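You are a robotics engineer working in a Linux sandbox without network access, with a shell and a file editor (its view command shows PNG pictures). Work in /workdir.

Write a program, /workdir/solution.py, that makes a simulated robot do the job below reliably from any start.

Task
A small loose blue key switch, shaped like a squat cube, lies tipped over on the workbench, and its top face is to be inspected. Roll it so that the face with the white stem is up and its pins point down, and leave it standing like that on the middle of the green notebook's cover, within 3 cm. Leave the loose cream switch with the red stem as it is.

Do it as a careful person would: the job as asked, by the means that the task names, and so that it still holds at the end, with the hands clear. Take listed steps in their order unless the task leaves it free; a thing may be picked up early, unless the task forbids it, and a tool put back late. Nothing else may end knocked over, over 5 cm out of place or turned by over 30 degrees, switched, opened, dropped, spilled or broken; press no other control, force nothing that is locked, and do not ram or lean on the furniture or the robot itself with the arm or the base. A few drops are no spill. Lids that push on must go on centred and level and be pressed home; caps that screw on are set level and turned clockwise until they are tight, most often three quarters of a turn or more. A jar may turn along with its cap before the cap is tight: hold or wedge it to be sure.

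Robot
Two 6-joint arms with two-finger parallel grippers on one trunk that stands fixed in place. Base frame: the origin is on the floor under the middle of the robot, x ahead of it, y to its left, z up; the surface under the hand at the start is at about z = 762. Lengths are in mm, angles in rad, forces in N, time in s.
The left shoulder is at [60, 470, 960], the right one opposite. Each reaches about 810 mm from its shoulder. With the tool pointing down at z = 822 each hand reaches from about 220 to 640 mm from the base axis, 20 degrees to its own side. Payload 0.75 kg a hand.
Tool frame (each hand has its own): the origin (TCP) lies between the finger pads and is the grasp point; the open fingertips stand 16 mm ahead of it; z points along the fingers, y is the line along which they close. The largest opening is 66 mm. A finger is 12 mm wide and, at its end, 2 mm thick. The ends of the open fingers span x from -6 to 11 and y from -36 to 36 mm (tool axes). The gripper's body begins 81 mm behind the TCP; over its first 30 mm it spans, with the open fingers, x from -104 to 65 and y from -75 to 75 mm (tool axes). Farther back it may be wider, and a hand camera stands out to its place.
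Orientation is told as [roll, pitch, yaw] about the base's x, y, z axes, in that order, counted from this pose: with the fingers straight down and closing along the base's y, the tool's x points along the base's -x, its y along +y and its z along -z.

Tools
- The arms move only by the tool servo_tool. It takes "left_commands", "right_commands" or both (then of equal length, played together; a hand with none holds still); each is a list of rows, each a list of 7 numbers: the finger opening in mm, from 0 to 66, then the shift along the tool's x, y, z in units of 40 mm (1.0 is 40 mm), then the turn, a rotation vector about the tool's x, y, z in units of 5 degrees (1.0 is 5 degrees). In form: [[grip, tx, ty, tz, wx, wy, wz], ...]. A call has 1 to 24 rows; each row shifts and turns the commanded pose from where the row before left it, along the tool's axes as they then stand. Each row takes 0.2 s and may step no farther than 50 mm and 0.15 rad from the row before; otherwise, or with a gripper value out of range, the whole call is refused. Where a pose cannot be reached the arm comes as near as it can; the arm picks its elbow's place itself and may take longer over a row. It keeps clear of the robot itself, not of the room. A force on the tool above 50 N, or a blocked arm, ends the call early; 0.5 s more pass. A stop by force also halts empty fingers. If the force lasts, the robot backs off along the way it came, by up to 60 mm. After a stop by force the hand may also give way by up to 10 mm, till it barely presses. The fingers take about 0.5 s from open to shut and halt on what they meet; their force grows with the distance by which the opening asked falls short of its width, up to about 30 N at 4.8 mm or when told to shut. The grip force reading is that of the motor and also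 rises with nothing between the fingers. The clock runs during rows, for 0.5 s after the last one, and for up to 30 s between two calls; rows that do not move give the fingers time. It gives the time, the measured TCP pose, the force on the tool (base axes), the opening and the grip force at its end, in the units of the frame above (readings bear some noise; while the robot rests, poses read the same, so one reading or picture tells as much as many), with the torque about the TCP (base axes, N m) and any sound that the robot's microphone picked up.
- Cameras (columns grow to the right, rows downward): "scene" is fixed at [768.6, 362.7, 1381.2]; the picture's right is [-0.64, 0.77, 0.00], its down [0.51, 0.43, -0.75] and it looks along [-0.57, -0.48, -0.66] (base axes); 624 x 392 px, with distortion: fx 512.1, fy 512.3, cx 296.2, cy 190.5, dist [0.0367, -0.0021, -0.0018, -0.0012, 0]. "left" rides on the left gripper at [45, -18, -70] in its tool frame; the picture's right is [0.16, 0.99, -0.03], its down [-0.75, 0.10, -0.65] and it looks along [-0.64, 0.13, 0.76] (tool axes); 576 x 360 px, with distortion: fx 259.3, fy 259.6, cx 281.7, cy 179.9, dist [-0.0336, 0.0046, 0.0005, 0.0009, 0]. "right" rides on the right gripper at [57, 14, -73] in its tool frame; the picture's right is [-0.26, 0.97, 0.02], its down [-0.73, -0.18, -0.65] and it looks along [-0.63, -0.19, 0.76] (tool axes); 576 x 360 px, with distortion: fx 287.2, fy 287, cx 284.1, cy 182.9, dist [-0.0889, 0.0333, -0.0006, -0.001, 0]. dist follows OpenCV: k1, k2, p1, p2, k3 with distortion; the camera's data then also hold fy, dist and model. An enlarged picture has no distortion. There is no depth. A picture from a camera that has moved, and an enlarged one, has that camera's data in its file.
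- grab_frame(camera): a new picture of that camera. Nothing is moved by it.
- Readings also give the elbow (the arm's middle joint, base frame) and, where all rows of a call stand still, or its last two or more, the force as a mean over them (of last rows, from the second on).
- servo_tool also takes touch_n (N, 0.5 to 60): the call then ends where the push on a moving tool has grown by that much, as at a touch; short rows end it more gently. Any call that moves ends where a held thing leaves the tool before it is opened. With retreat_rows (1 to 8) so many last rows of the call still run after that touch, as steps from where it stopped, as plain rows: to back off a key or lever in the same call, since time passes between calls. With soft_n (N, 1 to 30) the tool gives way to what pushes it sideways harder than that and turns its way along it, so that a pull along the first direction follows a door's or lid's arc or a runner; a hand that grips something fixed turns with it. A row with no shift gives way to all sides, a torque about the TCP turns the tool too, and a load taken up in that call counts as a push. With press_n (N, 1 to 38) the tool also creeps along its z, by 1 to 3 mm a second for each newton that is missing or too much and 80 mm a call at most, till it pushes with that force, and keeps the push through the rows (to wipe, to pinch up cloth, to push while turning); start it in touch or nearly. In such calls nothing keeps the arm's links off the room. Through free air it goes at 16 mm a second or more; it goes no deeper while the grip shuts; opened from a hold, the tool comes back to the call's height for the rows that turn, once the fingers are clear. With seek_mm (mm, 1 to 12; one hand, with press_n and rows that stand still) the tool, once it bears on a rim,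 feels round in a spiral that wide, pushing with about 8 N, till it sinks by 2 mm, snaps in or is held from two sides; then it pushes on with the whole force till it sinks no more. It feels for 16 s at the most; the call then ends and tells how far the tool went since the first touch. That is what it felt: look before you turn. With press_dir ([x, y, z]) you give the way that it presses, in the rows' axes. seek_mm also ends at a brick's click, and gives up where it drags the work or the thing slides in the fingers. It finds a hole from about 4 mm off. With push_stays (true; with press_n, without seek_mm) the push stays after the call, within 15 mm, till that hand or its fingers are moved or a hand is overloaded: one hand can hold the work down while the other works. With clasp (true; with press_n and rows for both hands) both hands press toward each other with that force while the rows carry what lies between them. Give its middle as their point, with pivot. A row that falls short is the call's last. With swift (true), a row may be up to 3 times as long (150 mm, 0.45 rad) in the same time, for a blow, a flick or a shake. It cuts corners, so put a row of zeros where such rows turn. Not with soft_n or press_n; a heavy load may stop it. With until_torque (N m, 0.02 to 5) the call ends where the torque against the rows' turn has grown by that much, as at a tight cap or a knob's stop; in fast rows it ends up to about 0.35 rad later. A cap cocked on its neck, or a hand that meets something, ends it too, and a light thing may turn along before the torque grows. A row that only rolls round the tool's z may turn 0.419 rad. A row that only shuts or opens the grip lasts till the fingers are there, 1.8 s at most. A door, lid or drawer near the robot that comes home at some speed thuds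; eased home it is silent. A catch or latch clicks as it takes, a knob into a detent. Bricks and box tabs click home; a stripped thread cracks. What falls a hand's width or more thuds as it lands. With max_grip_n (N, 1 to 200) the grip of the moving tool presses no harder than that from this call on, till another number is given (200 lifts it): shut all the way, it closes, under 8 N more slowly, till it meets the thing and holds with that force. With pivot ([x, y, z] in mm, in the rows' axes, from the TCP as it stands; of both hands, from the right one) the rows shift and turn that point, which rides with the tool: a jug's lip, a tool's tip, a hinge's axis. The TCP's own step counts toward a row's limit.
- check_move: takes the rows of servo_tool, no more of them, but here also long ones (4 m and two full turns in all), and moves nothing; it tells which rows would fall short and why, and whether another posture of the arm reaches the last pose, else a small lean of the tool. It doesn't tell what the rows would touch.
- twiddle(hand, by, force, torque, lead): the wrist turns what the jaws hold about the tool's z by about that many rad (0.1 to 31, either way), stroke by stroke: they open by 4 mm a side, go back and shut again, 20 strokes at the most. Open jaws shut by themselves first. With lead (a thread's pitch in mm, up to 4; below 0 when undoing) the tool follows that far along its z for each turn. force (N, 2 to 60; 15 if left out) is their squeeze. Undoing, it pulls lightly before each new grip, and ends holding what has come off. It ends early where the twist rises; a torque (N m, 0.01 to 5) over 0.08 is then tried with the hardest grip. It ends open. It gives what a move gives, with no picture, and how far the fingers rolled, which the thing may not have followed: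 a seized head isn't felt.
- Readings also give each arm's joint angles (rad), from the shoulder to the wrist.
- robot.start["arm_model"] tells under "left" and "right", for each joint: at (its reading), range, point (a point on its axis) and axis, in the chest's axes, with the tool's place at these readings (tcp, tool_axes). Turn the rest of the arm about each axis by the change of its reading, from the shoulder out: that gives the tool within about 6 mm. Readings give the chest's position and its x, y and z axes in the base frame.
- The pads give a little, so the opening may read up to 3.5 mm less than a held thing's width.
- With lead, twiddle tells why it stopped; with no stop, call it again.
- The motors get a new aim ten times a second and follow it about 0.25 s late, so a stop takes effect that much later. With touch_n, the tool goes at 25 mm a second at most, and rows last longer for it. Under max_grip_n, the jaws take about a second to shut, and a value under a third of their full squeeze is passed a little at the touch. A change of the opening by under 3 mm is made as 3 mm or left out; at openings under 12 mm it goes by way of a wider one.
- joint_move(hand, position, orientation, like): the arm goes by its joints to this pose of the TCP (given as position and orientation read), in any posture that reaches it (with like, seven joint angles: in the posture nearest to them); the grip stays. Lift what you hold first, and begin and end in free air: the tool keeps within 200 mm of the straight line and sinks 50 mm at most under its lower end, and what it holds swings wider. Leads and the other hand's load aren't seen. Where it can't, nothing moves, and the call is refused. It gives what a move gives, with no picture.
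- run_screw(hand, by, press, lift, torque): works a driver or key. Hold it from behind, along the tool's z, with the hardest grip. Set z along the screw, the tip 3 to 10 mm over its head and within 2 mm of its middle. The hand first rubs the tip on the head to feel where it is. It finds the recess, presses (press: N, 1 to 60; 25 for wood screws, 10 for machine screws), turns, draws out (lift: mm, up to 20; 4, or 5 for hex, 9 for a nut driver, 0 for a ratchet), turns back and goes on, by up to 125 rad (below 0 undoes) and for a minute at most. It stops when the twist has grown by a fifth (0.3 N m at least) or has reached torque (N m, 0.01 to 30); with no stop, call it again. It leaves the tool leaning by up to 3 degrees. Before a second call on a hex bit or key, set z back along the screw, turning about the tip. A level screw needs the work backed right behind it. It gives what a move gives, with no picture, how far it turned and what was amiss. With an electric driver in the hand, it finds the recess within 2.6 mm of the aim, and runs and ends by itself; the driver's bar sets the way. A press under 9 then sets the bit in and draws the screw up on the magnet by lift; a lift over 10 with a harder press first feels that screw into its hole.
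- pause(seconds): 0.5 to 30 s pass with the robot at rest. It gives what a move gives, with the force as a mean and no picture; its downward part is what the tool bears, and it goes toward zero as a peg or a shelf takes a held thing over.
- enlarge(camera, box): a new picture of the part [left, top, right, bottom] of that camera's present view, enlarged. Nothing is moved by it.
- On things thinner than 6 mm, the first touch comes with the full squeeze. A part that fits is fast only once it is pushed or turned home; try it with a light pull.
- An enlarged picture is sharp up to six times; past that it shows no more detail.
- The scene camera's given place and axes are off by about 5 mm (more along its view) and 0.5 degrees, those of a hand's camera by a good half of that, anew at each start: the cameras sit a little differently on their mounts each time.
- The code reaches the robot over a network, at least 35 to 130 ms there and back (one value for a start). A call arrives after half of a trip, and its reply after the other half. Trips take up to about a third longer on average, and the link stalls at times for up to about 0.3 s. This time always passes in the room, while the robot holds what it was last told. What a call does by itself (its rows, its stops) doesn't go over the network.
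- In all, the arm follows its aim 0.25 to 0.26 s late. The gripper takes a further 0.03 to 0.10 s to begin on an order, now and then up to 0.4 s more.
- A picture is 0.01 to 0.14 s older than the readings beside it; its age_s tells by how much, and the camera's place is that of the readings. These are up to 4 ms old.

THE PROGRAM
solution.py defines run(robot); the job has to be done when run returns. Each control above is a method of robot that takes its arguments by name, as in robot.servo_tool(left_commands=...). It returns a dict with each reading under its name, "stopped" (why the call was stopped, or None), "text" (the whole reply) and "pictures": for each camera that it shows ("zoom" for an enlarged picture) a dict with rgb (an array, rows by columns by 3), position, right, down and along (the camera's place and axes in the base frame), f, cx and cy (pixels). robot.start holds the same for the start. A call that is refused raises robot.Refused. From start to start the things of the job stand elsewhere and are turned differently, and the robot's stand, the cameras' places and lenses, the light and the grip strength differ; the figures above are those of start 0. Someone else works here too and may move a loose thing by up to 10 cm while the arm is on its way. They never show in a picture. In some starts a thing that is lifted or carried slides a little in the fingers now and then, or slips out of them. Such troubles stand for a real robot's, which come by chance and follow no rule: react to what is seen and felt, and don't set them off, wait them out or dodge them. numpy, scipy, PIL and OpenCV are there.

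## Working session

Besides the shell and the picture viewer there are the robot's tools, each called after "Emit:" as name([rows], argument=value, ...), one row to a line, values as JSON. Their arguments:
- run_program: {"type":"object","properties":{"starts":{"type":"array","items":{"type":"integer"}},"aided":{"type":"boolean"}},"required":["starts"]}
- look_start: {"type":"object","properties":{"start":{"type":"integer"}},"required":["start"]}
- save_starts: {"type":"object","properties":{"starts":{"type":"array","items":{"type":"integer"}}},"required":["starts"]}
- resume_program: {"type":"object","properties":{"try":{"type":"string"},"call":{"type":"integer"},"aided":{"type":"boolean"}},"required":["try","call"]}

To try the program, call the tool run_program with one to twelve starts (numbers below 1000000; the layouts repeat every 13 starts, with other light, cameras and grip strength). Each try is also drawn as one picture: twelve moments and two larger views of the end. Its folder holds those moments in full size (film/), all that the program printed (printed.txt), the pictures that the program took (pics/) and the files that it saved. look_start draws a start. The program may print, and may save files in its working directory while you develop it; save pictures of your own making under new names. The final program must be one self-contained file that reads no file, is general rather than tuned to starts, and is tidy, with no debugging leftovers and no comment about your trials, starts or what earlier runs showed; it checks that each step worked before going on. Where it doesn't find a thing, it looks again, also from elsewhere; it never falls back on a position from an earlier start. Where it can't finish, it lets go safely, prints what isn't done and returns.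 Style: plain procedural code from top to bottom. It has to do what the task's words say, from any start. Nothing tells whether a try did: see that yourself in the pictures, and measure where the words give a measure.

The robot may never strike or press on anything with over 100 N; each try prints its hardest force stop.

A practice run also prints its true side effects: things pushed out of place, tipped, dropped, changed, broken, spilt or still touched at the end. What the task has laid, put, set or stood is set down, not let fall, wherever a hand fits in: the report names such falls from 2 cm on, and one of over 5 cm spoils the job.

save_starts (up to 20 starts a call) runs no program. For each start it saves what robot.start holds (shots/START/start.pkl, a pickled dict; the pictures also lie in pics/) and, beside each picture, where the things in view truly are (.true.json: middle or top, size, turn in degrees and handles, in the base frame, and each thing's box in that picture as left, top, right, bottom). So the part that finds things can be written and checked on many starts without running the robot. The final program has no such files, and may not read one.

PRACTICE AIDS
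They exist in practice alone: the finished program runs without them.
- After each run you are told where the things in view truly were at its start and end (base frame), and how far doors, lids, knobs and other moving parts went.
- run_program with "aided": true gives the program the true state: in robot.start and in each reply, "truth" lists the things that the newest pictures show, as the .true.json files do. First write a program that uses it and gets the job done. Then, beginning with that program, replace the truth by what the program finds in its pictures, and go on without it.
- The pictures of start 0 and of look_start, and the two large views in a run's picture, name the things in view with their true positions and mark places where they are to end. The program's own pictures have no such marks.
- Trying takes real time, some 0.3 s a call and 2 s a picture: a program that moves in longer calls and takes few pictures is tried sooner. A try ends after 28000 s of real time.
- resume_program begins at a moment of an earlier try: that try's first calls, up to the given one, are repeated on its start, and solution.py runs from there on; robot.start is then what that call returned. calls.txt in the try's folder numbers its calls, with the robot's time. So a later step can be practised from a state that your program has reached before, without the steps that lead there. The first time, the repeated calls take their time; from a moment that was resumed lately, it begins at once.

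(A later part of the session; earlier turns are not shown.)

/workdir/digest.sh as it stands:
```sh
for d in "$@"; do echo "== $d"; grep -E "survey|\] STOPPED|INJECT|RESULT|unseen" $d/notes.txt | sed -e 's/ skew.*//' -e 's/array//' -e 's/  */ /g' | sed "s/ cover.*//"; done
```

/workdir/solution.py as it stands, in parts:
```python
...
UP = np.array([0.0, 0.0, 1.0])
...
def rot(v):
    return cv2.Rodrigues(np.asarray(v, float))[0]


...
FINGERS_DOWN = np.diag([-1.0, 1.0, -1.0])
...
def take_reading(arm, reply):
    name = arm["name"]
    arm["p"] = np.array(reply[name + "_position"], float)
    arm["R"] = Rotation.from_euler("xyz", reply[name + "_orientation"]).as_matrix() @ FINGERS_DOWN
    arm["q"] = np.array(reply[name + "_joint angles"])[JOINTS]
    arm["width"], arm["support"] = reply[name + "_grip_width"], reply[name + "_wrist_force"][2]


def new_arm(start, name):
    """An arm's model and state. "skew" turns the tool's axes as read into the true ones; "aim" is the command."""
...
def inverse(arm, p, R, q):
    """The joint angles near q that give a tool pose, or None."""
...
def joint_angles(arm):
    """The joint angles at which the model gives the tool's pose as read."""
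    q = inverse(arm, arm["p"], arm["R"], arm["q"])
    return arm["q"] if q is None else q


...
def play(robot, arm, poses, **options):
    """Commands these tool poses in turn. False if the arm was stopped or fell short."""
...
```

Emit:
run_program(starts=[302,305,310,311], aided=true)

```text
start 302: the program ran to its end; ended at 108 s after 80 calls; force stops 0; side effects: none; picture: runs/019_start302/film.png
truly, at the start (base frame, mm): spare low key switch middle [376.0, 219.0, 757.0], turned -16.0 degrees; notebook middle [396.0, -26.0, 759.0], turned 62.0 degrees; key stem middle [376.0, 219.0, 764.0], slid to -0.0 (shut 0.0, open 3.0); key stem middle [421.0, 185.0, 768.0], slid to -0.0 (shut 0.0, open 4.0); spare key switch middle [421.0, 185.0, 760.0], turned -97.0 degrees; alcohol bottle cap middle [511.0, 422.0, 871.0], turned -125.0 degrees; alcohol bottle middle [511.0, 422.0, 814.0], turned -125.0 degrees; row four number one low key switch middle [616.0, 7.0, 768.0], turned 83.0 degrees; row four number two low key switch middle [618.0, 26.0, 768.0], turned 83.0 degrees; row four number three low key switch middle [620.0, 44.0, 768.0], turned 83.0 degrees; row three number one key switch middle [635.0, 14.0, 766.0], turned 83.0 degrees; row four number four low key switch middle [622.0, 62.0, 768.0], turned 83.0 degrees; row three number two key switch middle [638.0, 42.0, 766.0], turned 83.0 degrees; row four number five low key switch middle [624.0, 80.0, 768.0], turned 83.0 degrees; row two number one key switch middle [653.0, 7.0, 766.0], turned 83.0 degrees; row three number three key switch middle [640.0, 60.0, 766.0], turned 83.0 degrees
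truly, at the end (base frame, mm): spare low key switch middle [402.0, -32.0, 771.0], turned 33.0 degrees; notebook middle [396.0, -26.0, 759.0], turned 62.0 degrees; alcohol bottle cap middle [511.0, 422.0, 871.0], turned -125.0 degrees; alcohol bottle middle [511.0, 422.0, 814.0], turned -125.0 degrees; spare key switch middle [421.0, 185.0, 760.0], turned -97.0 degrees; black test lead middle [661.0, -392.0, 760.0]
truly, parts that move: key stem slides from 0 (shut) to 3 (open) mm: -0 at the start, -0 to -0 on the way, -0 at the end; key stem slides from 0 (shut) to 4 (open) mm: -0 at the start, -0 to -0 on the way, -0 at the end; row four number three key stem slides from 0 (shut) to 3 (open) mm: -0 at the start, -0 to -0 on the way, -0 at the end; row four number four key stem slides from 0 (shut) to 3 (open) mm: -0 at the start, -0 to -0 on the way, -0 at the end
The blue switch stands, stem up, on the middle of the notebook's cover.

start 305: the program ran to its end; ended at 610 s after 562 calls; force stops 0; side effects: none; picture: runs/019_start305/film.png
truly, at the start (base frame, mm): spare low key switch middle [457.0, -152.0, 764.0], turned 70.0 degrees; notebook middle [401.0, -441.0, 765.0], turned -32.0 degrees; key stem middle [460.0, -153.0, 769.0], slid to -0.0 (shut 0.0, open 3.0); spare key switch middle [466.0, 147.0, 766.0], turned -141.0 degrees; alcohol bottle cap middle [424.0, -686.0, 877.0], turned -162.0 degrees; row four number one low key switch middle [604.0, 10.0, 774.0], turned 48.0 degrees; alcohol bottle middle [424.0, -686.0, 820.0], turned -162.0 degrees; row four number two low key switch middle [616.0, 24.0, 774.0], turned 48.0 degrees; row three number one key switch middle [624.0, 5.0, 772.0], turned 48.0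 degrees; row four number three low key switch middle [629.0, 37.0, 774.0], turned 48.0 degrees; row two number one key switch middle [635.0, -11.0, 772.0], turned 48.0 degrees; row three number two key switch middle [642.0, 25.0, 772.0], turned 48.0 degrees; row one number one key switch middle [645.0, -27.0, 773.0], turned 48.0 degrees; row four number four low key switch middle [641.0, 51.0, 774.0], turned 48.0 degrees; row two number two key switch middle [650.0, 6.0, 772.0], turned 48.0 degrees; row one number two key switch middle [657.0, -13.0, 773.0], turned 48.0 degrees
truly, at the end (base frame, mm): spare low key switch middle [400.0, -441.0, 777.0], turned -172.0 degrees; notebook middle [402.0, -441.0, 765.0], turned -33.0 degrees; key stem middle [400.0, -440.0, 783.0], slid to -0.0 (shut 0.0, open 3.0); alcohol bottle cap middle [424.0, -686.0, 877.0], turned -162.0 degrees; alcohol bottle middle [424.0, -686.0, 820.0], turned -162.0 degrees; spare key switch middle [466.0, 147.0, 766.0], turned -141.0 degrees; red test lead middle [647.0, -560.0, 766.0]
truly, parts that move: key stem slides from 0 (shut) to 3 (open) mm: -0 at the start, -0 to -0 on the way, -0 at the end; multimeter dial turns from 0 (shut) to 120 (open) degrees: 0 at the start, 0 to 0 on the way, 0 at the end
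The blue switch stands, stem up, on the middle of the notebook's cover.

start 310: the program ran to its end; ended at 304 s after 238 calls; force stops 0; side effects: none; picture: runs/019_start310/film.png
truly, at the start (base frame, mm): spare low key switch middle [394.0, -27.0, 759.0], turned 31.0 degrees; notebook middle [456.0, -298.0, 760.0], turned 21.0 degrees; alcohol bottle cap middle [404.0, -552.0, 872.0], turned 136.0 degrees; alcohol bottle middle [404.0, -552.0, 815.0], turned 136.0 degrees; key stem middle [396.0, -29.0, 765.0], slid to -0.0 (shut 0.0, open 3.0); black test lead middle [651.0, -385.0, 761.0]; spare key switch middle [483.0, 191.0, 761.0], turned -48.0 degrees; red test lead middle [685.0, -530.0, 761.0]; row four number one low key switch middle [623.0, 73.0, 769.0], turned 32.0 degrees; row three number one key switch middle [641.0, 63.0, 768.0], turned 32.0 degrees; row four number two low key switch middle [639.0, 83.0, 769.0], turned 32.0 degrees
truly, at the end (base frame, mm): spare low key switch middle [462.0, -297.0, 772.0], turned 99.0 degrees; notebook middle [458.0, -299.0, 760.0], turned 21.0 degrees; alcohol bottle cap middle [404.0, -552.0, 872.0], turned 136.0 degrees; alcohol bottle middle [404.0, -552.0, 815.0], turned 136.0 degrees; key stem middle [463.0, -297.0, 778.0], slid to -0.0 (shut 0.0, open 3.0); spare key switch middle [483.0, 191.0, 761.0], turned -48.0 degrees; black test lead middle [651.0, -385.0, 761.0]
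truly, parts that move: key stem slides from 0 (shut) to 3 (open) mm: -0 at the start, -0 to -0 on the way, -0 at the end; multimeter dial turns from 0 (shut) to 120 (open) degrees: 0 at the start, 0 to 0 on the way, 0 at the end
The blue switch stands, stem up, on the middle of the notebook's cover.

start 311: the program ran to its end; ended at 380 s after 319 calls; force stops 0; side effects: none; picture: runs/019_start311/film.png
truly, at the start (base frame, mm): spare low key switch middle [301.0, 138.0, 767.0], turned -16.0 degrees; notebook middle [374.0, -109.0, 768.0], turned 88.0 degrees; key stem middle [394.0, 173.0, 778.0], slid to -0.0 (shut 0.0, open 4.0); spare key switch middle [394.0, 173.0, 769.0], turned -34.0 degrees; key stem middle [300.0, 135.0, 773.0], slid to -0.0 (shut 0.0, open 3.0); row four number five low key switch middle [603.0, 94.0, 777.0], turned 48.0 degrees; row four number six low key switch middle [615.0, 108.0, 777.0], turned 48.0 degrees; row four number seven low key switch middle [627.0, 121.0, 777.0], turned 48.0 degrees; row three number four key switch middle [617.0, 82.0, 776.0], turned 48.0 degrees; row two number one key switch middle [584.0, 18.0, 776.0], turned 48.0 degrees; row three number five key switch middle [629.0, 95.0, 776.0], turned 48.0 degrees; row four number eight low key switch middle [640.0, 135.0, 777.0], turned 48.0 degrees; row three number six key switch middle [641.0, 109.0, 776.0], turned 48.0 degrees; keyboard middle [642.0, 96.0, 777.0], turned 48.0 degrees; soldering iron middle [661.0, 120.0, 791.0], turned -80.0 degrees; row four number nine low key switch middle [652.0, 148.0, 777.0], turned 48.0 degrees
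truly, at the end (base frame, mm): spare low key switch middle [370.0, -107.0, 780.0], turned 117.0 degrees; notebook middle [374.0, -109.0, 768.0], turned 88.0 degrees; alcohol bottle cap middle [532.0, -441.0, 880.0], turned -97.0 degrees; alcohol bottle middle [532.0, -441.0, 823.0], turned -97.0 degrees; key stem middle [394.0, 173.0, 778.0], slid to -0.0 (shut 0.0, open 4.0); spare key switch middle [394.0, 173.0, 769.0], turned -34.0 degrees; soldering iron cord middle [596.0, 544.0, 767.0]; key stem middle [371.0, -107.0, 786.0], slid to -0.0 (shut 0.0, open 3.0); red test lead middle [655.0, -551.0, 769.0]; iron stand middle [663.0, 444.0, 786.0], turned -87.0 degrees
truly, parts that move: key stem slides from 0 (shut) to 4 (open) mm: -0 at the start, -0 to -0 on the way, -0 at the end; key stem slides from 0 (shut) to 3 (open) mm: -0 at the start, -0 to -0 on the way, -0 at the end; row four number two key stem slides from 0 (shut) to 3 (open) mm: -0 at the start, -0 to -0 on the way, -0 at the end; row two number one key stem slides from 0 (shut) to 4 (open) mm: -0 at the start, -0 to -0 on the way, -0 at the end; far left key stem as seen from the blue row slides from 0 (shut) to 4 (open) mm: -0 at the start, -0 to -0 on the way, -0 at the end
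The blue switch stands, stem up, on the middle of the notebook's cover.
```

```bash
cd /workdir && sh digest.sh runs/019_start* | cut -c1-130; python3 - <<'E'
import pickle,glob
for d in sorted(glob.glob('/workdir/runs/019*/log.pkl')):
    LOG,F,st=pickle.load(open(d,'rb')); seq=[]
    for n,k,o in LOG:
        if n=='enlarge' and k['camera']=='scene':
                for t in o.get('truth') or []:
                    if t['name']=='spare low key switch' and (not seq or seq[-1]!=t['tilt']): seq.append(t['tilt'])
    print(d,seq)
E
```

```text
== runs/019_start302
[4] survey scene [365. 222.9 767.3] tilt 1.99 score 0.57
[28] STOPPED stopped in row 1 (left hand): the force on the tool changed by as much as was asked; the commanded pose now lies on t
[28] INJECT STOPPED [392.3 39.9 788.7]
[34] survey scene [391.6 86.8 759.3] tilt 24.64 score 0.60
[75] RESULT middle (3, ([ 4.7, -7.3, 1.6]))
[80] survey scene [396.4 -38.7 769.6] tilt 3.02 score 0.66
== runs/019_start305
[4] survey scene [ 458.8 -152.1 767. ] tilt 26.69 score 0.71
[28] STOPPED stopped in row 1 (right hand): the force on the tool changed by as much as was asked; the commanded pose now lies on 
[28] INJECT STOPPED [ 424.4 -353. 799.4]
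[35] survey scene [ 460.6 -315.3 768.9] tilt 143.13 score 0.59
[91] RESULT stopover (81, ([ 2.3, -1. , 0.3]))
[96] survey scene [ 424.2 -386.1 777.3] tilt 81.37 score 0.65
[130] RESULT stopover (81, ([-1.2, 1.3, -0.6]))
[135] survey scene [ 419. -378.6 778.7] tilt 81.37 score 0.64
[167] RESULT stopover (81, ([ 3.2, 0.9, -0.4]))
[172] survey scene [ 423.5 -378.7 778.5] tilt 81.37 score 0.65
[205] RESULT stopover (81, ([-0.2, 0.6, -0.3]))
[210] survey scene [ 419.9 -379.8 778.5] tilt 81.37 score 0.64
[260] RESULT stopover (81, ([-3. , -1.6, -0.5]))
[265] survey scene [ 416.5 -381.1 778.4] tilt 81.37 score 0.65
[316] RESULT stopover (81, ([ 7.5, 2. , -0.2]))
[321] survey scene [ 427.2 -377.4 778.3] tilt 81.37 score 0.64
[356] RESULT stopover None
[361] survey scene [ 408.3 -382.6 779.6] tilt 180.00 score 0.68
[410] RESULT stopover (116, ([ 5.7, -2.4, 5.9]))
[416] survey scene [ 410.7 -390.9 776.7] tilt 116.05 score 0.72
[467] RESULT stopover (85, ([ 1.4, -0.6, 3.3]))
[472] survey scene [ 399.1 -396.1 774.8] tilt 84.72 score 0.70
[515] RESULT stopover (26, ([ 2.3, 0.4, -1. ]))
[521] survey scene [ 410.5 -385.1 775.5] tilt 26.85 score 0.73
[557] RESULT middle (3, ([-1.5, 0.7, -0.6]))
[562] survey scene [ 399.9 -443.1 775.6] tilt 4.60 score 0.74
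== runs/019_start310
[4] survey scene [401.1 -32.4 767. ] tilt 26.84 score 0.67
[31] STOPPED stopped in row 1 (right hand): the force on the tool changed by as much as was asked; the commanded pose now lies on 
[31] INJECT STOPPED [ 442.2 -226.4 794. ]
[37] survey scene [ 420.4 -186. 764.9] tilt 143.13 score 0.67
[42] survey scene [ 420.5 -186. 764.9] tilt 143.13 score 0.68
[47] survey scene [ 420.5 -186. 764.9] tilt 143.13 score 0.68
[52] survey scene [ 420.5 -186. 764.9] tilt 143.13 score 0.68
[57] survey scene [ 420.5 -186. 764.9] tilt 143.13 score 0.68
[77] survey scene [ 420.8 -185.2 761.3] tilt 143.13 score 0.68
[133] RESULT stopover (81, ([ 14.4, -13. , -1.6]))
[138] survey scene [ 455.2 -254.2 775.2] tilt 81.37 score 0.64
[177] RESULT stopover (27, ([0.1, 1.5, 2.5]))
[182] survey scene [ 454.6 -263.6 770.5] tilt 26.42 score 0.66
[233] RESULT middle (3, ([1.2, 0.8, 0.2]))
[238] survey scene [ 462.8 -297.8 772.1] tilt 4.41 score 0.71
== runs/019_start311
[4] survey scene [297.1 132.7 767. ] tilt 26.24 score 0.70
[34] STOPPED stopped in row 1 (right hand): the force on the tool changed by as much as was asked; the commanded pose now lies on 
[34] INJECT STOPPED [326.4 36.7 801.4]
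[40] survey scene [307.8 62.2 771.9] tilt 143.13 score 0.67
[97] RESULT stopover (81, ([ 1.1, 0.5, -0.7]))
[102] survey scene [365.6 42.8 772. ] tilt 81.37 score 0.64
[141] RESULT stopover (143, ([ -5.6, -11.6, -6.5]))
[146] survey scene [410.5 -5.1 772.4] tilt 143.13 score 0.66
[206] RESULT stopover (81, ([-3.3, 5.3, -6.8]))
[211] survey scene [413.7 -66.3 784.9] tilt 81.37 score 0.68
[273] RESULT stopover (27, ([-1.1, 1.3, 0.1]))
[278] survey scene [399.5 -78.5 780.1] tilt 27.12 score 0.76
[314] RESULT middle (3, ([-2.8, 0.1, 0.3]))
[319] survey scene [ 367.3 -102.3 778.4] tilt 5.02 score 0.75
/workdir/runs/019_start302/log.pkl [3, 27, 3]
/workdir/runs/019_start305/log.pkl [27, 143, 82, 180, 116, 82, 27, 3]
/workdir/runs/019_start310/log.pkl [27, 143, 82, 27, 3]
/workdir/runs/019_start311/log.pkl [27, 143, 82, 143, 82, 27, 3]
```

```bash
cd /workdir && grep -E "plan|carry|release|RESULT|held" runs/019_start305/notes.txt | awk -F'[][]' '$2>=96 && $2<=360' | cut -c1-130; echo; awk -F'[][]' '$2>=37 && $2<=85' runs/019_start310/notes.txt | cut -c1-150; echo;  grep -E "plan|carry|release|RESULT|held" runs/019_start311/notes.txt | awk -F'[][]' '$2>=102 && $2<=141' | cut -c1-130
```

```text
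[96] plan right cost 346.87 pitch/lean [ 0. -0.] to [13. 60.  0.]
[100] plan right cost 347.11 pitch/lean [ 0. -0.] to [13. 60.  0.]
[102] plan right cost 346.87 pitch/lean [ 0. -0.] to [13. 60.  0.]
[114] carry [ 420.3 -379.7  771.7] pitch/lean [ 0.2 -0.2]
[127] release [-0.9  1.6  0.7] up [ -2.4 -61.7] skew [-1.7 -0.6]
[130] RESULT stopover (81, array([-1.2,  1.3, -0.6])) skew [-1.7 -0.6]
[135] plan right cost 345.74 pitch/lean [ 0. -0.] to [12. 60.  0.]
[139] plan right cost 346.15 pitch/lean [ 0. -0.] to [12. 60.  0.]
[141] plan right cost 345.82 pitch/lean [ 0. -0.] to [12. 60.  0.]
[164] release [0.7 0.2 1.3] up [ -2.7 -61.7] skew [-1.7 -0.6]
[167] RESULT stopover (81, array([ 3.2,  0.9, -0.4])) skew [-1.7 -0.6]
[172] plan right cost 346.26 pitch/lean [ 0. -0.] to [12. 60.  0.]
[176] plan right cost 346.37 pitch/lean [ 0. -0.] to [12. 60.  0.]
[178] plan right cost 346.18 pitch/lean [ 0. -0.] to [12. 60.  0.]
[202] release [-1.4  0.3 -0.7] up [ -2.5 -61.7] skew [-1.7 -0.6]
[205] RESULT stopover (81, array([-0.2,  0.6, -0.3])) skew [-1.7 -0.6]
[210] plan right cost 345.48 pitch/lean [ 0. -0.] to [12. 60.  0.]
[214] plan right cost 345.87 pitch/lean [ 0. -0.] to [12. 60.  0.]
[216] plan right cost 345.53 pitch/lean [ 0. -0.] to [12. 60.  0.]
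[257] release [-1.7 -0.9  0.9] up [ -2.7 -61.5] skew [-1.7 -0.6]
[260] RESULT stopover (81, array([-3. , -1.6, -0.5])) skew [-1.7 -0.6]
[265] plan right cost 346.18 pitch/lean [ 0. -0.] to [12. 60.  0.]
[269] plan right cost 346.44 pitch/lean [ 0. -0.] to [12. 60.  0.]
[271] plan right cost 346.14 pitch/lean [ 0. -0.] to [12. 60.  0.]
[313] release [0.5 0.5 0.2] up [ -2.2 -61.8] skew [-1.7 -0.6]
[316] RESULT stopover (81, array([ 7.5,  2. , -0.2])) skew [-1.7 -0.6]
[321] plan right cost 346.91 pitch/lean [ 0. -0.] to [12. 60.  0.]
[325] plan right cost 347.10 pitch/lean [ 0. -0.] to [12. 60.  0.]
[327] plan right cost 346.89 pitch/lean [ 0. -0.] to [12. 60.  0.]
[353] release [-0.3  0.1 -0.1] up [ -2.6 -61.8] skew [-1.7 -0.6]
[356] RESULT stopover None skew [-1.7 -0.6]

[37] survey scene [ 420.4 -186.   764.9] tilt 143.13 score 0.67 cover [ 461.3 -294.7  769.4] 0.95 1.00
[37] plan right cost 1712.60 pitch/lean [-0.  30.9] to [-21.3  54.7   0. ]
[42] survey scene [ 420.5 -186.   764.9] tilt 143.13 score 0.68 cover [ 462.  -295.   769.4] 0.95 1.00
[42] plan right cost 1712.85 pitch/lean [ -0.  -30.9] to [-22.  55.   0.]
[47] survey scene [ 420.5 -186.   764.9] tilt 143.13 score 0.68 cover [ 461.3 -294.7  769.4] 0.95 1.00
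[47] plan right cost 1752.66 pitch/lean [ 0.  30.9] to [-21.3  54.7   0. ]
[52] survey scene [ 420.5 -186.   764.9] tilt 143.13 score 0.68 cover [ 461.3 -294.7  769.4] 0.95 1.00
[52] plan right cost 1752.92 pitch/lean [  0.  -30.9] to [-21.3  54.7   0. ]
[57] survey scene [ 420.5 -186.   764.9] tilt 143.13 score 0.68 cover [ 461.3 -294.7  769.4] 0.95 1.00
[57] plan right cost 1799.88 pitch/lean [-0. -6.] to [-21.3  54.7   0. ]
[61] plan right cost 1845.41 pitch/lean [-0. -6.] to [-21.3  54.7   0. ]
[61] near [ 420.9 -186.1  760.2] tilt 143.13 yaw 147.21 score 0.74 skew [ 0.2 -1.8  0. ]
[63] plan right cost 1851.57 pitch/lean [ 0. -6.] to [-21.3  54.7   0. ]
[63] near [ 420.3 -186.3  761.3] tilt 143.13 yaw 147.12 score 0.79 skew [ 0.2 -1.8  0. ]
[63] align [ 1.5 -0.2 -0.9] bench 752.86 cover [ 461.3 -295.4  765.9]
[65] take 30 miss [-0.8 -0.6 29.8] skew [ 0.2 -1.8] p [ 420.4 -186.6  761.2]
[67] take 14 miss [ 1.5  0.6 14.3] skew [ 0.2 -1.8] p [ 420.2 -186.8  761.4]
[69] take 6 miss [0.2 3.2 9.9] skew [ 0.2 -1.8] p [ 420.  -186.9  761.5]
[70] short [ 1.8 18.6  4.9  6.1 -2.8 -3.3] trim [ 1.6 -2.8 -7.3 -1.5 -6.7  1.8  0.3  4.1 -5.   1.7 -2.9  1.4]
[72] take 0 miss [-2.6  5.  15.1] skew [ 0.2 -1.8] p [ 422.  -182.3  755.5]
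[77] survey scene [ 420.8 -185.2  761.3] tilt 143.13 score 0.68 cover [ 463.  -294.   765.9] 0.96 1.00
[77] plan right cost 1729.36 pitch/lean [-0.  6.] to [-23.  54.   0.]
[81] plan right cost 2084.48 pitch/lean [  0.  -30.9] to [-23.  54.   0.]
[81] near [ 421.8 -188.8  760.8] tilt 143.13 yaw 147.33 score 0.78 skew [ 0.2 -1.8  0. ]
[82] short [ -1.8   6.9 -15.5   5.8  15.6   0.5] trim [ 2.8 -0.6 -7.2  1.8 -7.7 -0.1  1.9  2.8 -3.6  1.1 -7.2  4.8]
[83] plan right cost 1937.11 pitch/lean [  0.  -30.9] to [-23.  54.   0.]
[83] near [ 421.3 -187.3  763.6] tilt 143.13 yaw 147.58 score 0.75 skew [ 0.2 -1.8  0. ]
[83] align [-0.5 -2.2  0.4] bench 755.15 cover [ 463.5 -295.9  768.2]
[85] take 30 miss [-4.8 -2.2 38.6] skew [ 0.2 -1.8] p [ 416.9 -193.5  756.1]

[102] plan left cost 137.18 pitch/lean [-30.   0.] to [ 20.4 180.  -13. ]
[106] plan left cost 138.08 pitch/lean [-30.   0.] to [ 40.4 140.  -13. ]
[108] plan left cost 137.76 pitch/lean [-30.   0.] to [ 40.4 140.  -13. ]
[119] held [-2.6  0.7 -0. ] up [-1.3 51.9] w 14.40 score 0.54 view 22.91
[121] held [-1.9  0.5 -0.9] up [-1.5 51.8] w 14.40 score 0.51 view 22.31
[122] carry [415.7   9.9 764.5] pitch/lean [29.9 -2.5]
[124] held [-2.6  0.8  0.1] up [-1.6 16.6] w 14.40 score 0.73 view 21.16
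[127] held [-2.6  0.8  0.2] up [-1.2 16.3] w 14.40 score 0.72 view 21.11
[129] held [-2.6  0.8  0.2] up [-1.3 16.1] w 14.40 score 0.73 view 21.10
[138] release [-1.3  2.  -0.7] up [-1.6 16.3] skew [0. 0.]
[141] RESULT stopover (143, array([ -5.6, -11.6,  -6.5])) skew [0. 0.]
```

```bash
cd /workdir && python3 - <<'E'
import re,glob,numpy as np
for f in sorted(glob.glob('runs/019*/notes.txt')):
    hs=[];fe=[]
    for l in open(f):
        m=re.search(r'feel \[(.*?)\] (\S+)',l)
        if m: fe.append((float(m.group(1).split()[2]),float(m.group(2))))
        m=re.search(r'hover \S+ \[(.*?)\] (\S+)',l)
        if m: hs.append((float(m.group(1).split()[2]),float(m.group(2))))
        m=re.search(r'release \[(.*?)\]',l)
        if m: rel=m.group(1).split()[2]
        m=re.search(r'RESULT (\w+) \(?(\w+)',l)
        if m:
            print(f[9:17],[(round(z-fe[-1][0],1),F) for z,F in fe[-5:]],hs,rel,m.group(1)[:3],m.group(2)); hs=[];fe=[]
print()
rows=[]
for f in sorted(glob.glob('runs/01[2-6]*/notes.txt')):
    for l in open(f):
        m=re.search(r'release \[(.*?)\] up \[(.*?)\]',l)
        if m: rel=float(m.group(1).split()[2]); up=[float(x) for x in m.group(2).split()]
        m=re.search(r'RESULT (\w+) \(?(\w+)',l)
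        if m and np.linalg.norm(up)<8: rows.append((m.group(1)[:3],rel,m.group(2),up))
print([r[1:] if r[2]!='3' else r[1] for r in sorted(rows) if r[0]=='sto'])
print([r[1:] if r[2]!='3' else r[1] for r in sorted(rows) if r[0]=='mid'])
E
```

```text
start302 [] [(6.7, -1.5), (6.3, -1.2), (6.5, -1.1)] 14.4 mid 3
start305 [(1.6, 5.4), (0.5, 4.8), (0.1, 7.0), (0.1, 9.5), (0.0, 10.9)] [(4.5, -8.5), (2.3, 4.2), (1.6, 3.9)] 1.8 sto 81
start305 [(0.3, -8.6), (0.3, -5.8), (0.2, -2.8), (0.0, -2.4), (0.0, -1.8)] [(4.4, -10.5), (1.8, 3.7), (0.8, 4.4)] 0.7 sto 81
start305 [(0.1, -6.8), (-0.1, -6.1), (-0.1, -4.8), (0.1, -4.2), (0.0, -3.7)] [(4.3, -9.1), (3.6, 4.9), (1.3, 4.3)] 1.3 sto 81
start305 [(0.8, -5.9), (0.8, -4.7), (0.5, -3.4), (0.4, -4.2), (0.0, -1.9)] [(5.1, -9.7), (3.3, 5.9), (0.1, 4.8)] -0.7 sto 81
start305 [(1.8, 6.6), (0.4, 6.8), (0.3, 11.2), (0.2, 15.1), (0.0, 15.3)] [(4.5, -9.0), (3.3, 4.3), (1.2, 4.1)] 0.9 sto 81
start305 [(1.7, 5.2), (0.4, 5.2), (0.2, 8.2), (0.2, 11.2), (0.0, 13.5)] [(4.0, -10.8), (2.3, 6.4), (0.2, 4.6)] 0.2 sto 81
start305 [(1.0, -2.8), (0.4, -3.1), (-0.1, -1.5), (-0.1, 0.5), (0.0, 0.8)] [(3.6, -10.3), (3.9, -5.8), (-0.1, 6.4)] -0.1 sto None
start305 [(1.3, 5.4), (0.1, 6.8), (0.1, 8.7), (0.0, 10.2), (0.0, 12.2)] [(4.9, -9.8), (1.7, 4.7), (0.1, 6.5)] 0.1 sto 116
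start305 [(2.1, 5.8), (0.7, 6.3), (0.4, 9.1), (0.4, 10.6), (0.0, 15.1)] [(2.4, -10.9), (1.2, 3.9), (0.4, 6.2)] 0.4 sto 85
start305 [(0.3, -5.1), (0.0, -4.7), (-0.1, -3.1), (-0.2, -1.7), (0.0, -1.5)] [(4.5, -11.0), (0.7, 5.5), (0.8, -8.4)] 0.3 sto 26
start305 [] [(3.0, 7.4), (1.5, 6.5), (-0.1, 6.0)] 0. mid 3
start310 [(1.0, -3.3), (0.8, -2.3), (0.4, -1.8), (0.2, -1.6), (0.0, 0.1)] [(1.1, -8.6), (2.6, -7.0), (-0.6, 5.2)] -0.8 sto 81
start310 [(-0.1, -7.2), (0.2, -6.2), (-0.2, -6.0), (-0.2, -4.0), (0.0, -3.8)] [(4.1, -10.0), (1.3, 4.0), (0.9, 4.6)] 0.2 sto 27
start310 [(1.1, 5.6), (0.4, 6.3), (0.4, 7.5), (0.1, 10.1), (0.0, 11.2)] [(2.0, -9.4), (3.7, -7.7), (0.3, 9.1)] 0.3 mid 3
start311 [(0.2, 6.9), (0.0, 8.5), (0.0, 6.8), (0.0, 8.1), (0.0, 9.6)] [(4.8, -7.8), (2.9, 3.8), (1.6, 4.1)] 1.1 sto 81
start311 [(0.0, -5.1), (0.1, -6.0), (-0.1, -6.3), (0.0, -4.5), (0.0, -3.5)] [(0.2, -7.8), (2.1, -6.9), (-0.1, 4.0)] -0.7 sto 143
start311 [(1.0, 4.3), (0.2, 4.3), (0.1, 6.6), (0.0, 8.6), (0.0, 9.3)] [(0.3, -7.2), (2.1, -5.1), (-0.1, -6.8)] -0.2 sto 81
start311 [(2.3, 5.2), (0.3, 5.0), (0.1, 5.0), (-0.2, 6.2), (0.0, 8.9)] [(2.4, -9.0), (3.5, 5.6), (2.4, 4.0)] -0.3 sto 27
start311 [] [(3.0, 4.3), (2.0, 5.4), (0.7, 5.0)] 0.7 mid 3

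[(-3.4, '27', [0.0, 0.9]), -0.3, -0.2, (0.1, '27', [-0.1, 0.4]), 0.6, 0.7, 1.0, (1.2, '27', [0.0, 0.3]), 1.2, (1.4, '26', [-0.0, 0.2]), (2.7, '27', [-0.3, -0.0]), (3.0, '27', [-0.1, 0.2]), 4.9]
[-0.7, -0.4, -0.2, -0.0, 0.1, 0.2, 0.2, 0.2, (0.3, '26', [0.3, 0.1]), 0.3, 0.3, 0.3, 0.3, 0.3, 0.4, 0.4, 0.4, 0.4, 0.5, 0.6, 0.7, 0.9, 0.9, 0.9, 1.0, 1.0, 1.1, 1.1, 1.3, 1.4, 1.5, 1.5, (1.6, '27', [-0.4, 0.5]), 1.6, 1.6, 1.6, 2.1, 3.6]
```

```bash
cd /workdir && awk -F'[][]' '$2>=27' runs/019_start302/notes.txt | grep -v "plan\|trace\|held\|\] cover" | cut -c1-170;  python3 - <<'E'
import pickle,glob,collections
c=collections.Counter()
for d in glob.glob('/workdir/runs/01[579]*/log.pkl'):
    LOG,F,st=pickle.load(open(d,'rb'))
    for i,(n,k,o) in enumerate(LOG):
        if n=='servo_tool' and 'short' in o['text']: print(d[14:27],i+1,o['text'][:300].replace('\n',' | '))
E
```

```text
[28] STOPPED stopped in row 1 (left hand): the force on the tool changed by as much as was asked; the commanded pose now lies on the row's line, as far along as the tool 
[28] INJECT STOPPED [392.3  39.9 788.7]
[28] empty 0.00
[32] short [ 28.2  16.3 -14.8  -6.2   1.2  34.6] trim [ 1.2  1.9 -0.4  1.   1.  -1.3  1.8  2.   0.6 -0.8 -4.8  0.4]
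[34] survey scene [391.6  86.8 759.3] tilt 24.64 score 0.60 cover [399.3 -29.3 767.3] 0.98 1.00
[35] short [  6.6 -36.   44.7  -1.4 -15.8   1.5] trim [ 1.2  1.9 -0.4  1.   1.  -1.3  1.8  2.   0.6 -0.8 -4.8  0.4]
[36] short [  0.9 -14.7  31.4  -6.  -17.7   0.5] trim [  1.2   1.9   5.6   0.3   1.   -0.5   5.1  -4.    0.6  -0.8 -10.8   0.4]
[38] near [386.8  87.5 756.9] tilt 27.00 yaw -23.78 score 0.91 skew [ 6.2 -1.7  0.1]
[39] short [  5.2  -8.9  34.3  -4.9 -10.9  14. ] trim [  1.2   1.9  11.6  -2.7  -5.   -0.3   5.6 -10.    0.6  -0.8 -10.8   0.4]
[40] near [385.7  87.3 756.2] tilt 27.00 yaw -23.60 score 0.91 skew [ 6.1 -1.8  0.1]
[40] align [-3.7  2.5  0.8] bench 751.14 cover [393.4 -29.3 764.1]
[41] short [ -4.2  -4.9  34.    3.4 -14.3  -7.4] trim [  1.2   1.9  11.6  -5.1 -10.4  -0.3   8.2 -14.5   6.6  -0.8 -10.8   6.4]
[42] take 30 miss [ 3.6 -7.  37.2] skew [ 6.  -1.8] p [385.5  87.1 756.2]
[43] short [ 4.   1.2 23.4 -4.  -5.2  2.8] trim [  1.2   1.9  11.6  -3.4 -16.4  -0.3   6.  -16.9  12.6  -0.8 -10.8   2.8]
[44] take 14 miss [ 1.3 -7.3 20.6] skew [ 6.1 -1.7] p [385.6  87.1 756.3]
[45] short [ 3.4 -4.5 19.2 -3.3 -0.2  3.5] trim [  3.2   1.9  11.6  -3.4 -19.    1.1   6.  -16.4  18.6  -2.8 -10.8   2.8]
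[46] take 14 miss [ 1.2 -5.2 16.3] skew [ 6.1 -1.4] p [385.9  86.6 756.7]
[48] take 14 miss [ 2.3 -2.1 14. ] skew [ 6.  -1.5] p [385.6  87.  756.2]
[50] take 6 miss [-0.7 -1.7  8.4] skew [ 5.8 -1.6] p [385.9  86.7 755.9]
[53] take 0 miss [ 1.2 -1.6  1.7] skew [ 5.5 -1.8] p [385.6  87.  755.9]
[56] short [  1.7 -19.4  21.7  -1.8  -4.8   1.7] trim [  5.1  -0.4  11.6  -6.4 -15.3   4.6   6.9 -15.4  29.8  -5.1 -10.8   6. ]
[58] carry [393.4 -29.3 764.1] pitch/lean [-11.9   2.1]
[59] short [ -2.  -15.9  35.1   2.6 -14.7  -0.1] trim [  5.1  -6.4  17.6  -6.4 -15.3   4.6   7.7 -15.4  29.8  -6.  -13.2   6.9]
[63] short [ -0.4  -3.8   3.8   5.3 -22.   -7.7] trim [  5.1  -6.4  23.6  -6.4 -21.3   4.6   6.7 -21.4  29.8  -4.7 -13.2   6.8]
[66] short [  4.6  -7.2  32.3  -1.2 -17.2  -0.8] trim [  5.1  -6.4  23.6  -3.8 -21.3   4.6   6.7 -21.4  29.8  -4.7 -19.2   2.9]
[68] hover 3 [ 4.3 -3.7  6.7] -1.50
[69] hover 1.50 [ 3.5 -3.5  6.3] -1.20
[70] hover 0 [ 4.4 -5.2  6.5] -1.10
[72] release [ 5.9 -8.9 14.4] up [-0.3 -1.7] skew [ 4.7 -1.9]
[74] short [  0.5 -21.6  20.9  -1.2 -10.3   1.7] trim [  7.4  -6.4  29.6  -3.8 -27.3   4.2   6.7 -24.9  29.8  -5.3 -19.2   2.9]
[75] RESULT middle (3, array([ 4.7, -7.3,  1.6])) skew [ 6.8 -1.5]
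[76] short [  2.1 -23.2  16.9  -2.7 -10.6   1.8] trim [  7.4 -12.4  29.6  -3.8 -27.3   4.2   6.9 -24.9  35.8  -5.3 -24.4   3.8]
[78] short [-28.2  -1.  -31.7   3.7  37.  -22.5] trim [ 10.6 -20.3  29.6  -5.1 -27.3   6.1   8.  -24.9  40.8  -4.9 -24.4   4.7]
[80] survey scene [396.4 -38.7 769.6] tilt 3.02 score 0.66 cover [393.3 -29.3 764.1] 0.97 1.00
```

```bash
cd /workdir && cat src/[a-g]_*.py > solution.py && cat >> solution.py <<'E'

def note(*a): pass
def run(robot):
    np.set_printoptions(precision=1,suppress=True,linewidth=200)
    arm=new_arm(robot.start,'left')
    def rep(t): print(t,arm['p'],'aim-p',arm['aim'][0]-arm['p'],'lead',1000*(inverse(arm,*arm['aim'],arm['q'])-joint_angles(arm)))
    def cycle():
        a=arm['aim']
        for d in ([0,0,0],[0,0,40],[0,0,0]):
            play(robot,arm,[(a[0]+d,a[1])]*3); rep(str(d))
    p,R=arm['aim'][0]+[20,30,-20],rot(UP*0.2)@arm['aim'][1]
    play(robot,arm,[(p,R)]*2); rep('rows'); cycle()
    play(robot,arm,[(p+[10,-20,15],R)]*2)
    for dz in (0,-120):
        t0=robot.pause(seconds=0.5)['t']
        o=robot.joint_move(hand='left',position=(p+dz*UP).tolist(),orientation=Rotation.from_matrix(R@FINGERS_DOWN).as_euler('xyz').tolist(),like=np.insert(arm['q'],2,0).tolist())
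        print(o['t']-t0,o['text'][:200].replace('\n',' | '))
        take_reading(arm,o); arm['aim']=(p+dz*UP,R); rep('joint'); cycle()
E
```

```text
(no output)
```

Emit:
run_program(starts=[2], aided=true)

```text
start 2: the program ran to its end; ended at 17 s after 15 calls; force stops 0; side effects: none; picture: runs/020_start2/film.png
truly, at the start (base frame, mm): spare low key switch middle [301.0, -164.0, 763.0], turned 167.0 degrees; notebook middle [422.0, -328.0, 764.0], turned -19.0 degrees; key stem middle [302.0, -161.0, 768.0], slid to -0.0 (shut 0.0, open 3.0); spare key switch middle [449.0, 141.0, 765.0], turned -47.0 degrees; alcohol bottle cap middle [423.0, -564.0, 876.0], turned 9.0 degrees; alcohol bottle middle [423.0, -564.0, 819.0], turned 9.0 degrees; row four number one low key switch middle [634.0, -37.0, 773.0], turned 81.0 degrees; row four number two low key switch middle [637.0, -19.0, 773.0], turned 81.0 degrees; row four number three low key switch middle [639.0, -1.0, 773.0], turned 81.0 degrees; row four number four low key switch middle [642.0, 17.0, 773.0], turned 81.0 degrees; row four number five low key switch middle [645.0, 35.0, 773.0], turned 81.0 degrees; row three number one key switch middle [653.0, -31.0, 772.0], turned 81.0 degrees; row four number six low key switch middle [648.0, 53.0, 773.0], turned 81.0 degrees; row three number two key switch middle [658.0, -4.0, 772.0], turned 81.0 degrees; row three number three key switch middle [660.0, 14.0, 772.0], turned 81.0 degrees; row four number seven low key switch middle [651.0, 72.0, 773.0], turned 81.0 degrees
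truly, at the end (base frame, mm): spare low key switch middle [301.0, -164.0, 763.0], turned 167.0 degrees; notebook middle [422.0, -328.0, 764.0], turned -19.0 degrees; key stem middle [302.0, -161.0, 768.0], slid to -0.0 (shut 0.0, open 3.0); spare key switch middle [449.0, 141.0, 765.0], turned -47.0 degrees; alcohol bottle cap middle [423.0, -564.0, 876.0], turned 9.0 degrees; row four number one low key switch middle [634.0, -37.0, 773.0], turned 81.0 degrees; row four number two low key switch middle [637.0, -19.0, 773.0], turned 81.0 degrees; row four number three low key switch middle [639.0, -1.0, 773.0], turned 81.0 degrees; row four number four low key switch middle [642.0, 17.0, 773.0], turned 81.0 degrees; row four number five low key switch middle [645.0, 35.0, 773.0], turned 81.0 degrees; row four number six low key switch middle [648.0, 53.0, 773.0], turned 81.0 degrees; alcohol bottle middle [423.0, -564.0, 819.0], turned 9.0 degrees; row three number one key switch middle [653.0, -31.0, 772.0], turned 81.0 degrees; row four number seven low key switch middle [651.0, 72.0, 773.0], turned 81.0 degrees; row three number two key switch middle [658.0, -4.0, 772.0], turned 81.0 degrees; row three number three key switch middle [660.0, 14.0, 772.0], turned 81.0 degrees
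truly, parts that move: key stem slides from 0 (shut) to 3 (open) mm: -0 at the start, -0 to -0 on the way, -0 at the end
rows [307.2   6.9 886.8] aim-p [ 0.8 -1.  23.1] lead [ -0.2 -46.5   4.9  -0.6   1.6   9. ]
[0, 0, 0] [307.1   6.9 886.7] aim-p [ 0.9 -1.  23.2] lead [ -0.  -46.7   4.8  -1.5   1.5   9.4]
[0, 0, 40] [307.1   8.  924.9] aim-p [ 0.9 -2.1 25. ] lead [  0.3 -40.6 -12.2   0.2   6.7   6.5]
[0, 0, 0] [308.    6.6 900. ] aim-p [-0.  -0.7  9.9] lead [  1.  -20.7   3.5  -0.8  -2.    5.1]
1.0 t: 7.7 | left_position: [306.8, 8.4, 884.7] | left_orientation: [0.042, 0.014, 0.195] | left_wrist_force: [13.0, -23.5, -1.3] | left_moment: [0.07, -0.12, 0.01] | left_grip_width: 66.0 | left_finger_force: 0.0 | le
joint [306.8   8.4 884.7] aim-p [ 1.2 -2.5 25.2] lead [  1.  -47.7  -0.3  -1.9   1.4   4.6]
[0, 0, 0] [306.7   8.3 884.7] aim-p [ 1.3 -2.4 25.2] lead [  0.7 -47.9  -0.   -1.9   1.2   4.3]
[0, 0, 40] [305.8   9.8 919.6] aim-p [ 2.2 -3.9 30.3] lead [  0.7 -45.4 -22.   -2.2   8.    4.3]
[0, 0, 0] [306.6   8.9 894.2] aim-p [ 1.4 -3.  15.7] lead [  0.8 -24.8  -9.   -1.2   2.    3.1]
1.1000000000000014 t: 13.3 | left_position: [307.5, 7.2, 788.1] | left_orientation: [0.005, 0.002, 0.195] | left_wrist_force: [2.2, -4.1, 4.9] | left_moment: [0.21, 0.22, 0.02] | left_grip_width: 66.0 | left_finger_force: 0.0 | left_
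joint [307.5   7.2 788.1] aim-p [ 0.5 -1.3  1.8] lead [ 0.8 -3.5  0.3 -1.3 -4.6  4.4]
[0, 0, 0] [307.5   7.1 787.6] aim-p [ 0.5 -1.2  2.3] lead [ 1.  -3.4 -1.8 -2.  -0.7  4.8]
[0, 0, 40] [303.   15.4 800.3] aim-p [ 5.  -9.5 29.6] lead [  0.7 -49.4 -14.1  -1.4   4.4   3.6]
[0, 0, 0] [307.9   6.3 787.8] aim-p [ 0.1 -0.4  2.1] lead [ 0.7 -7.4  6.8 -1.3 -7.2  3.2]
```

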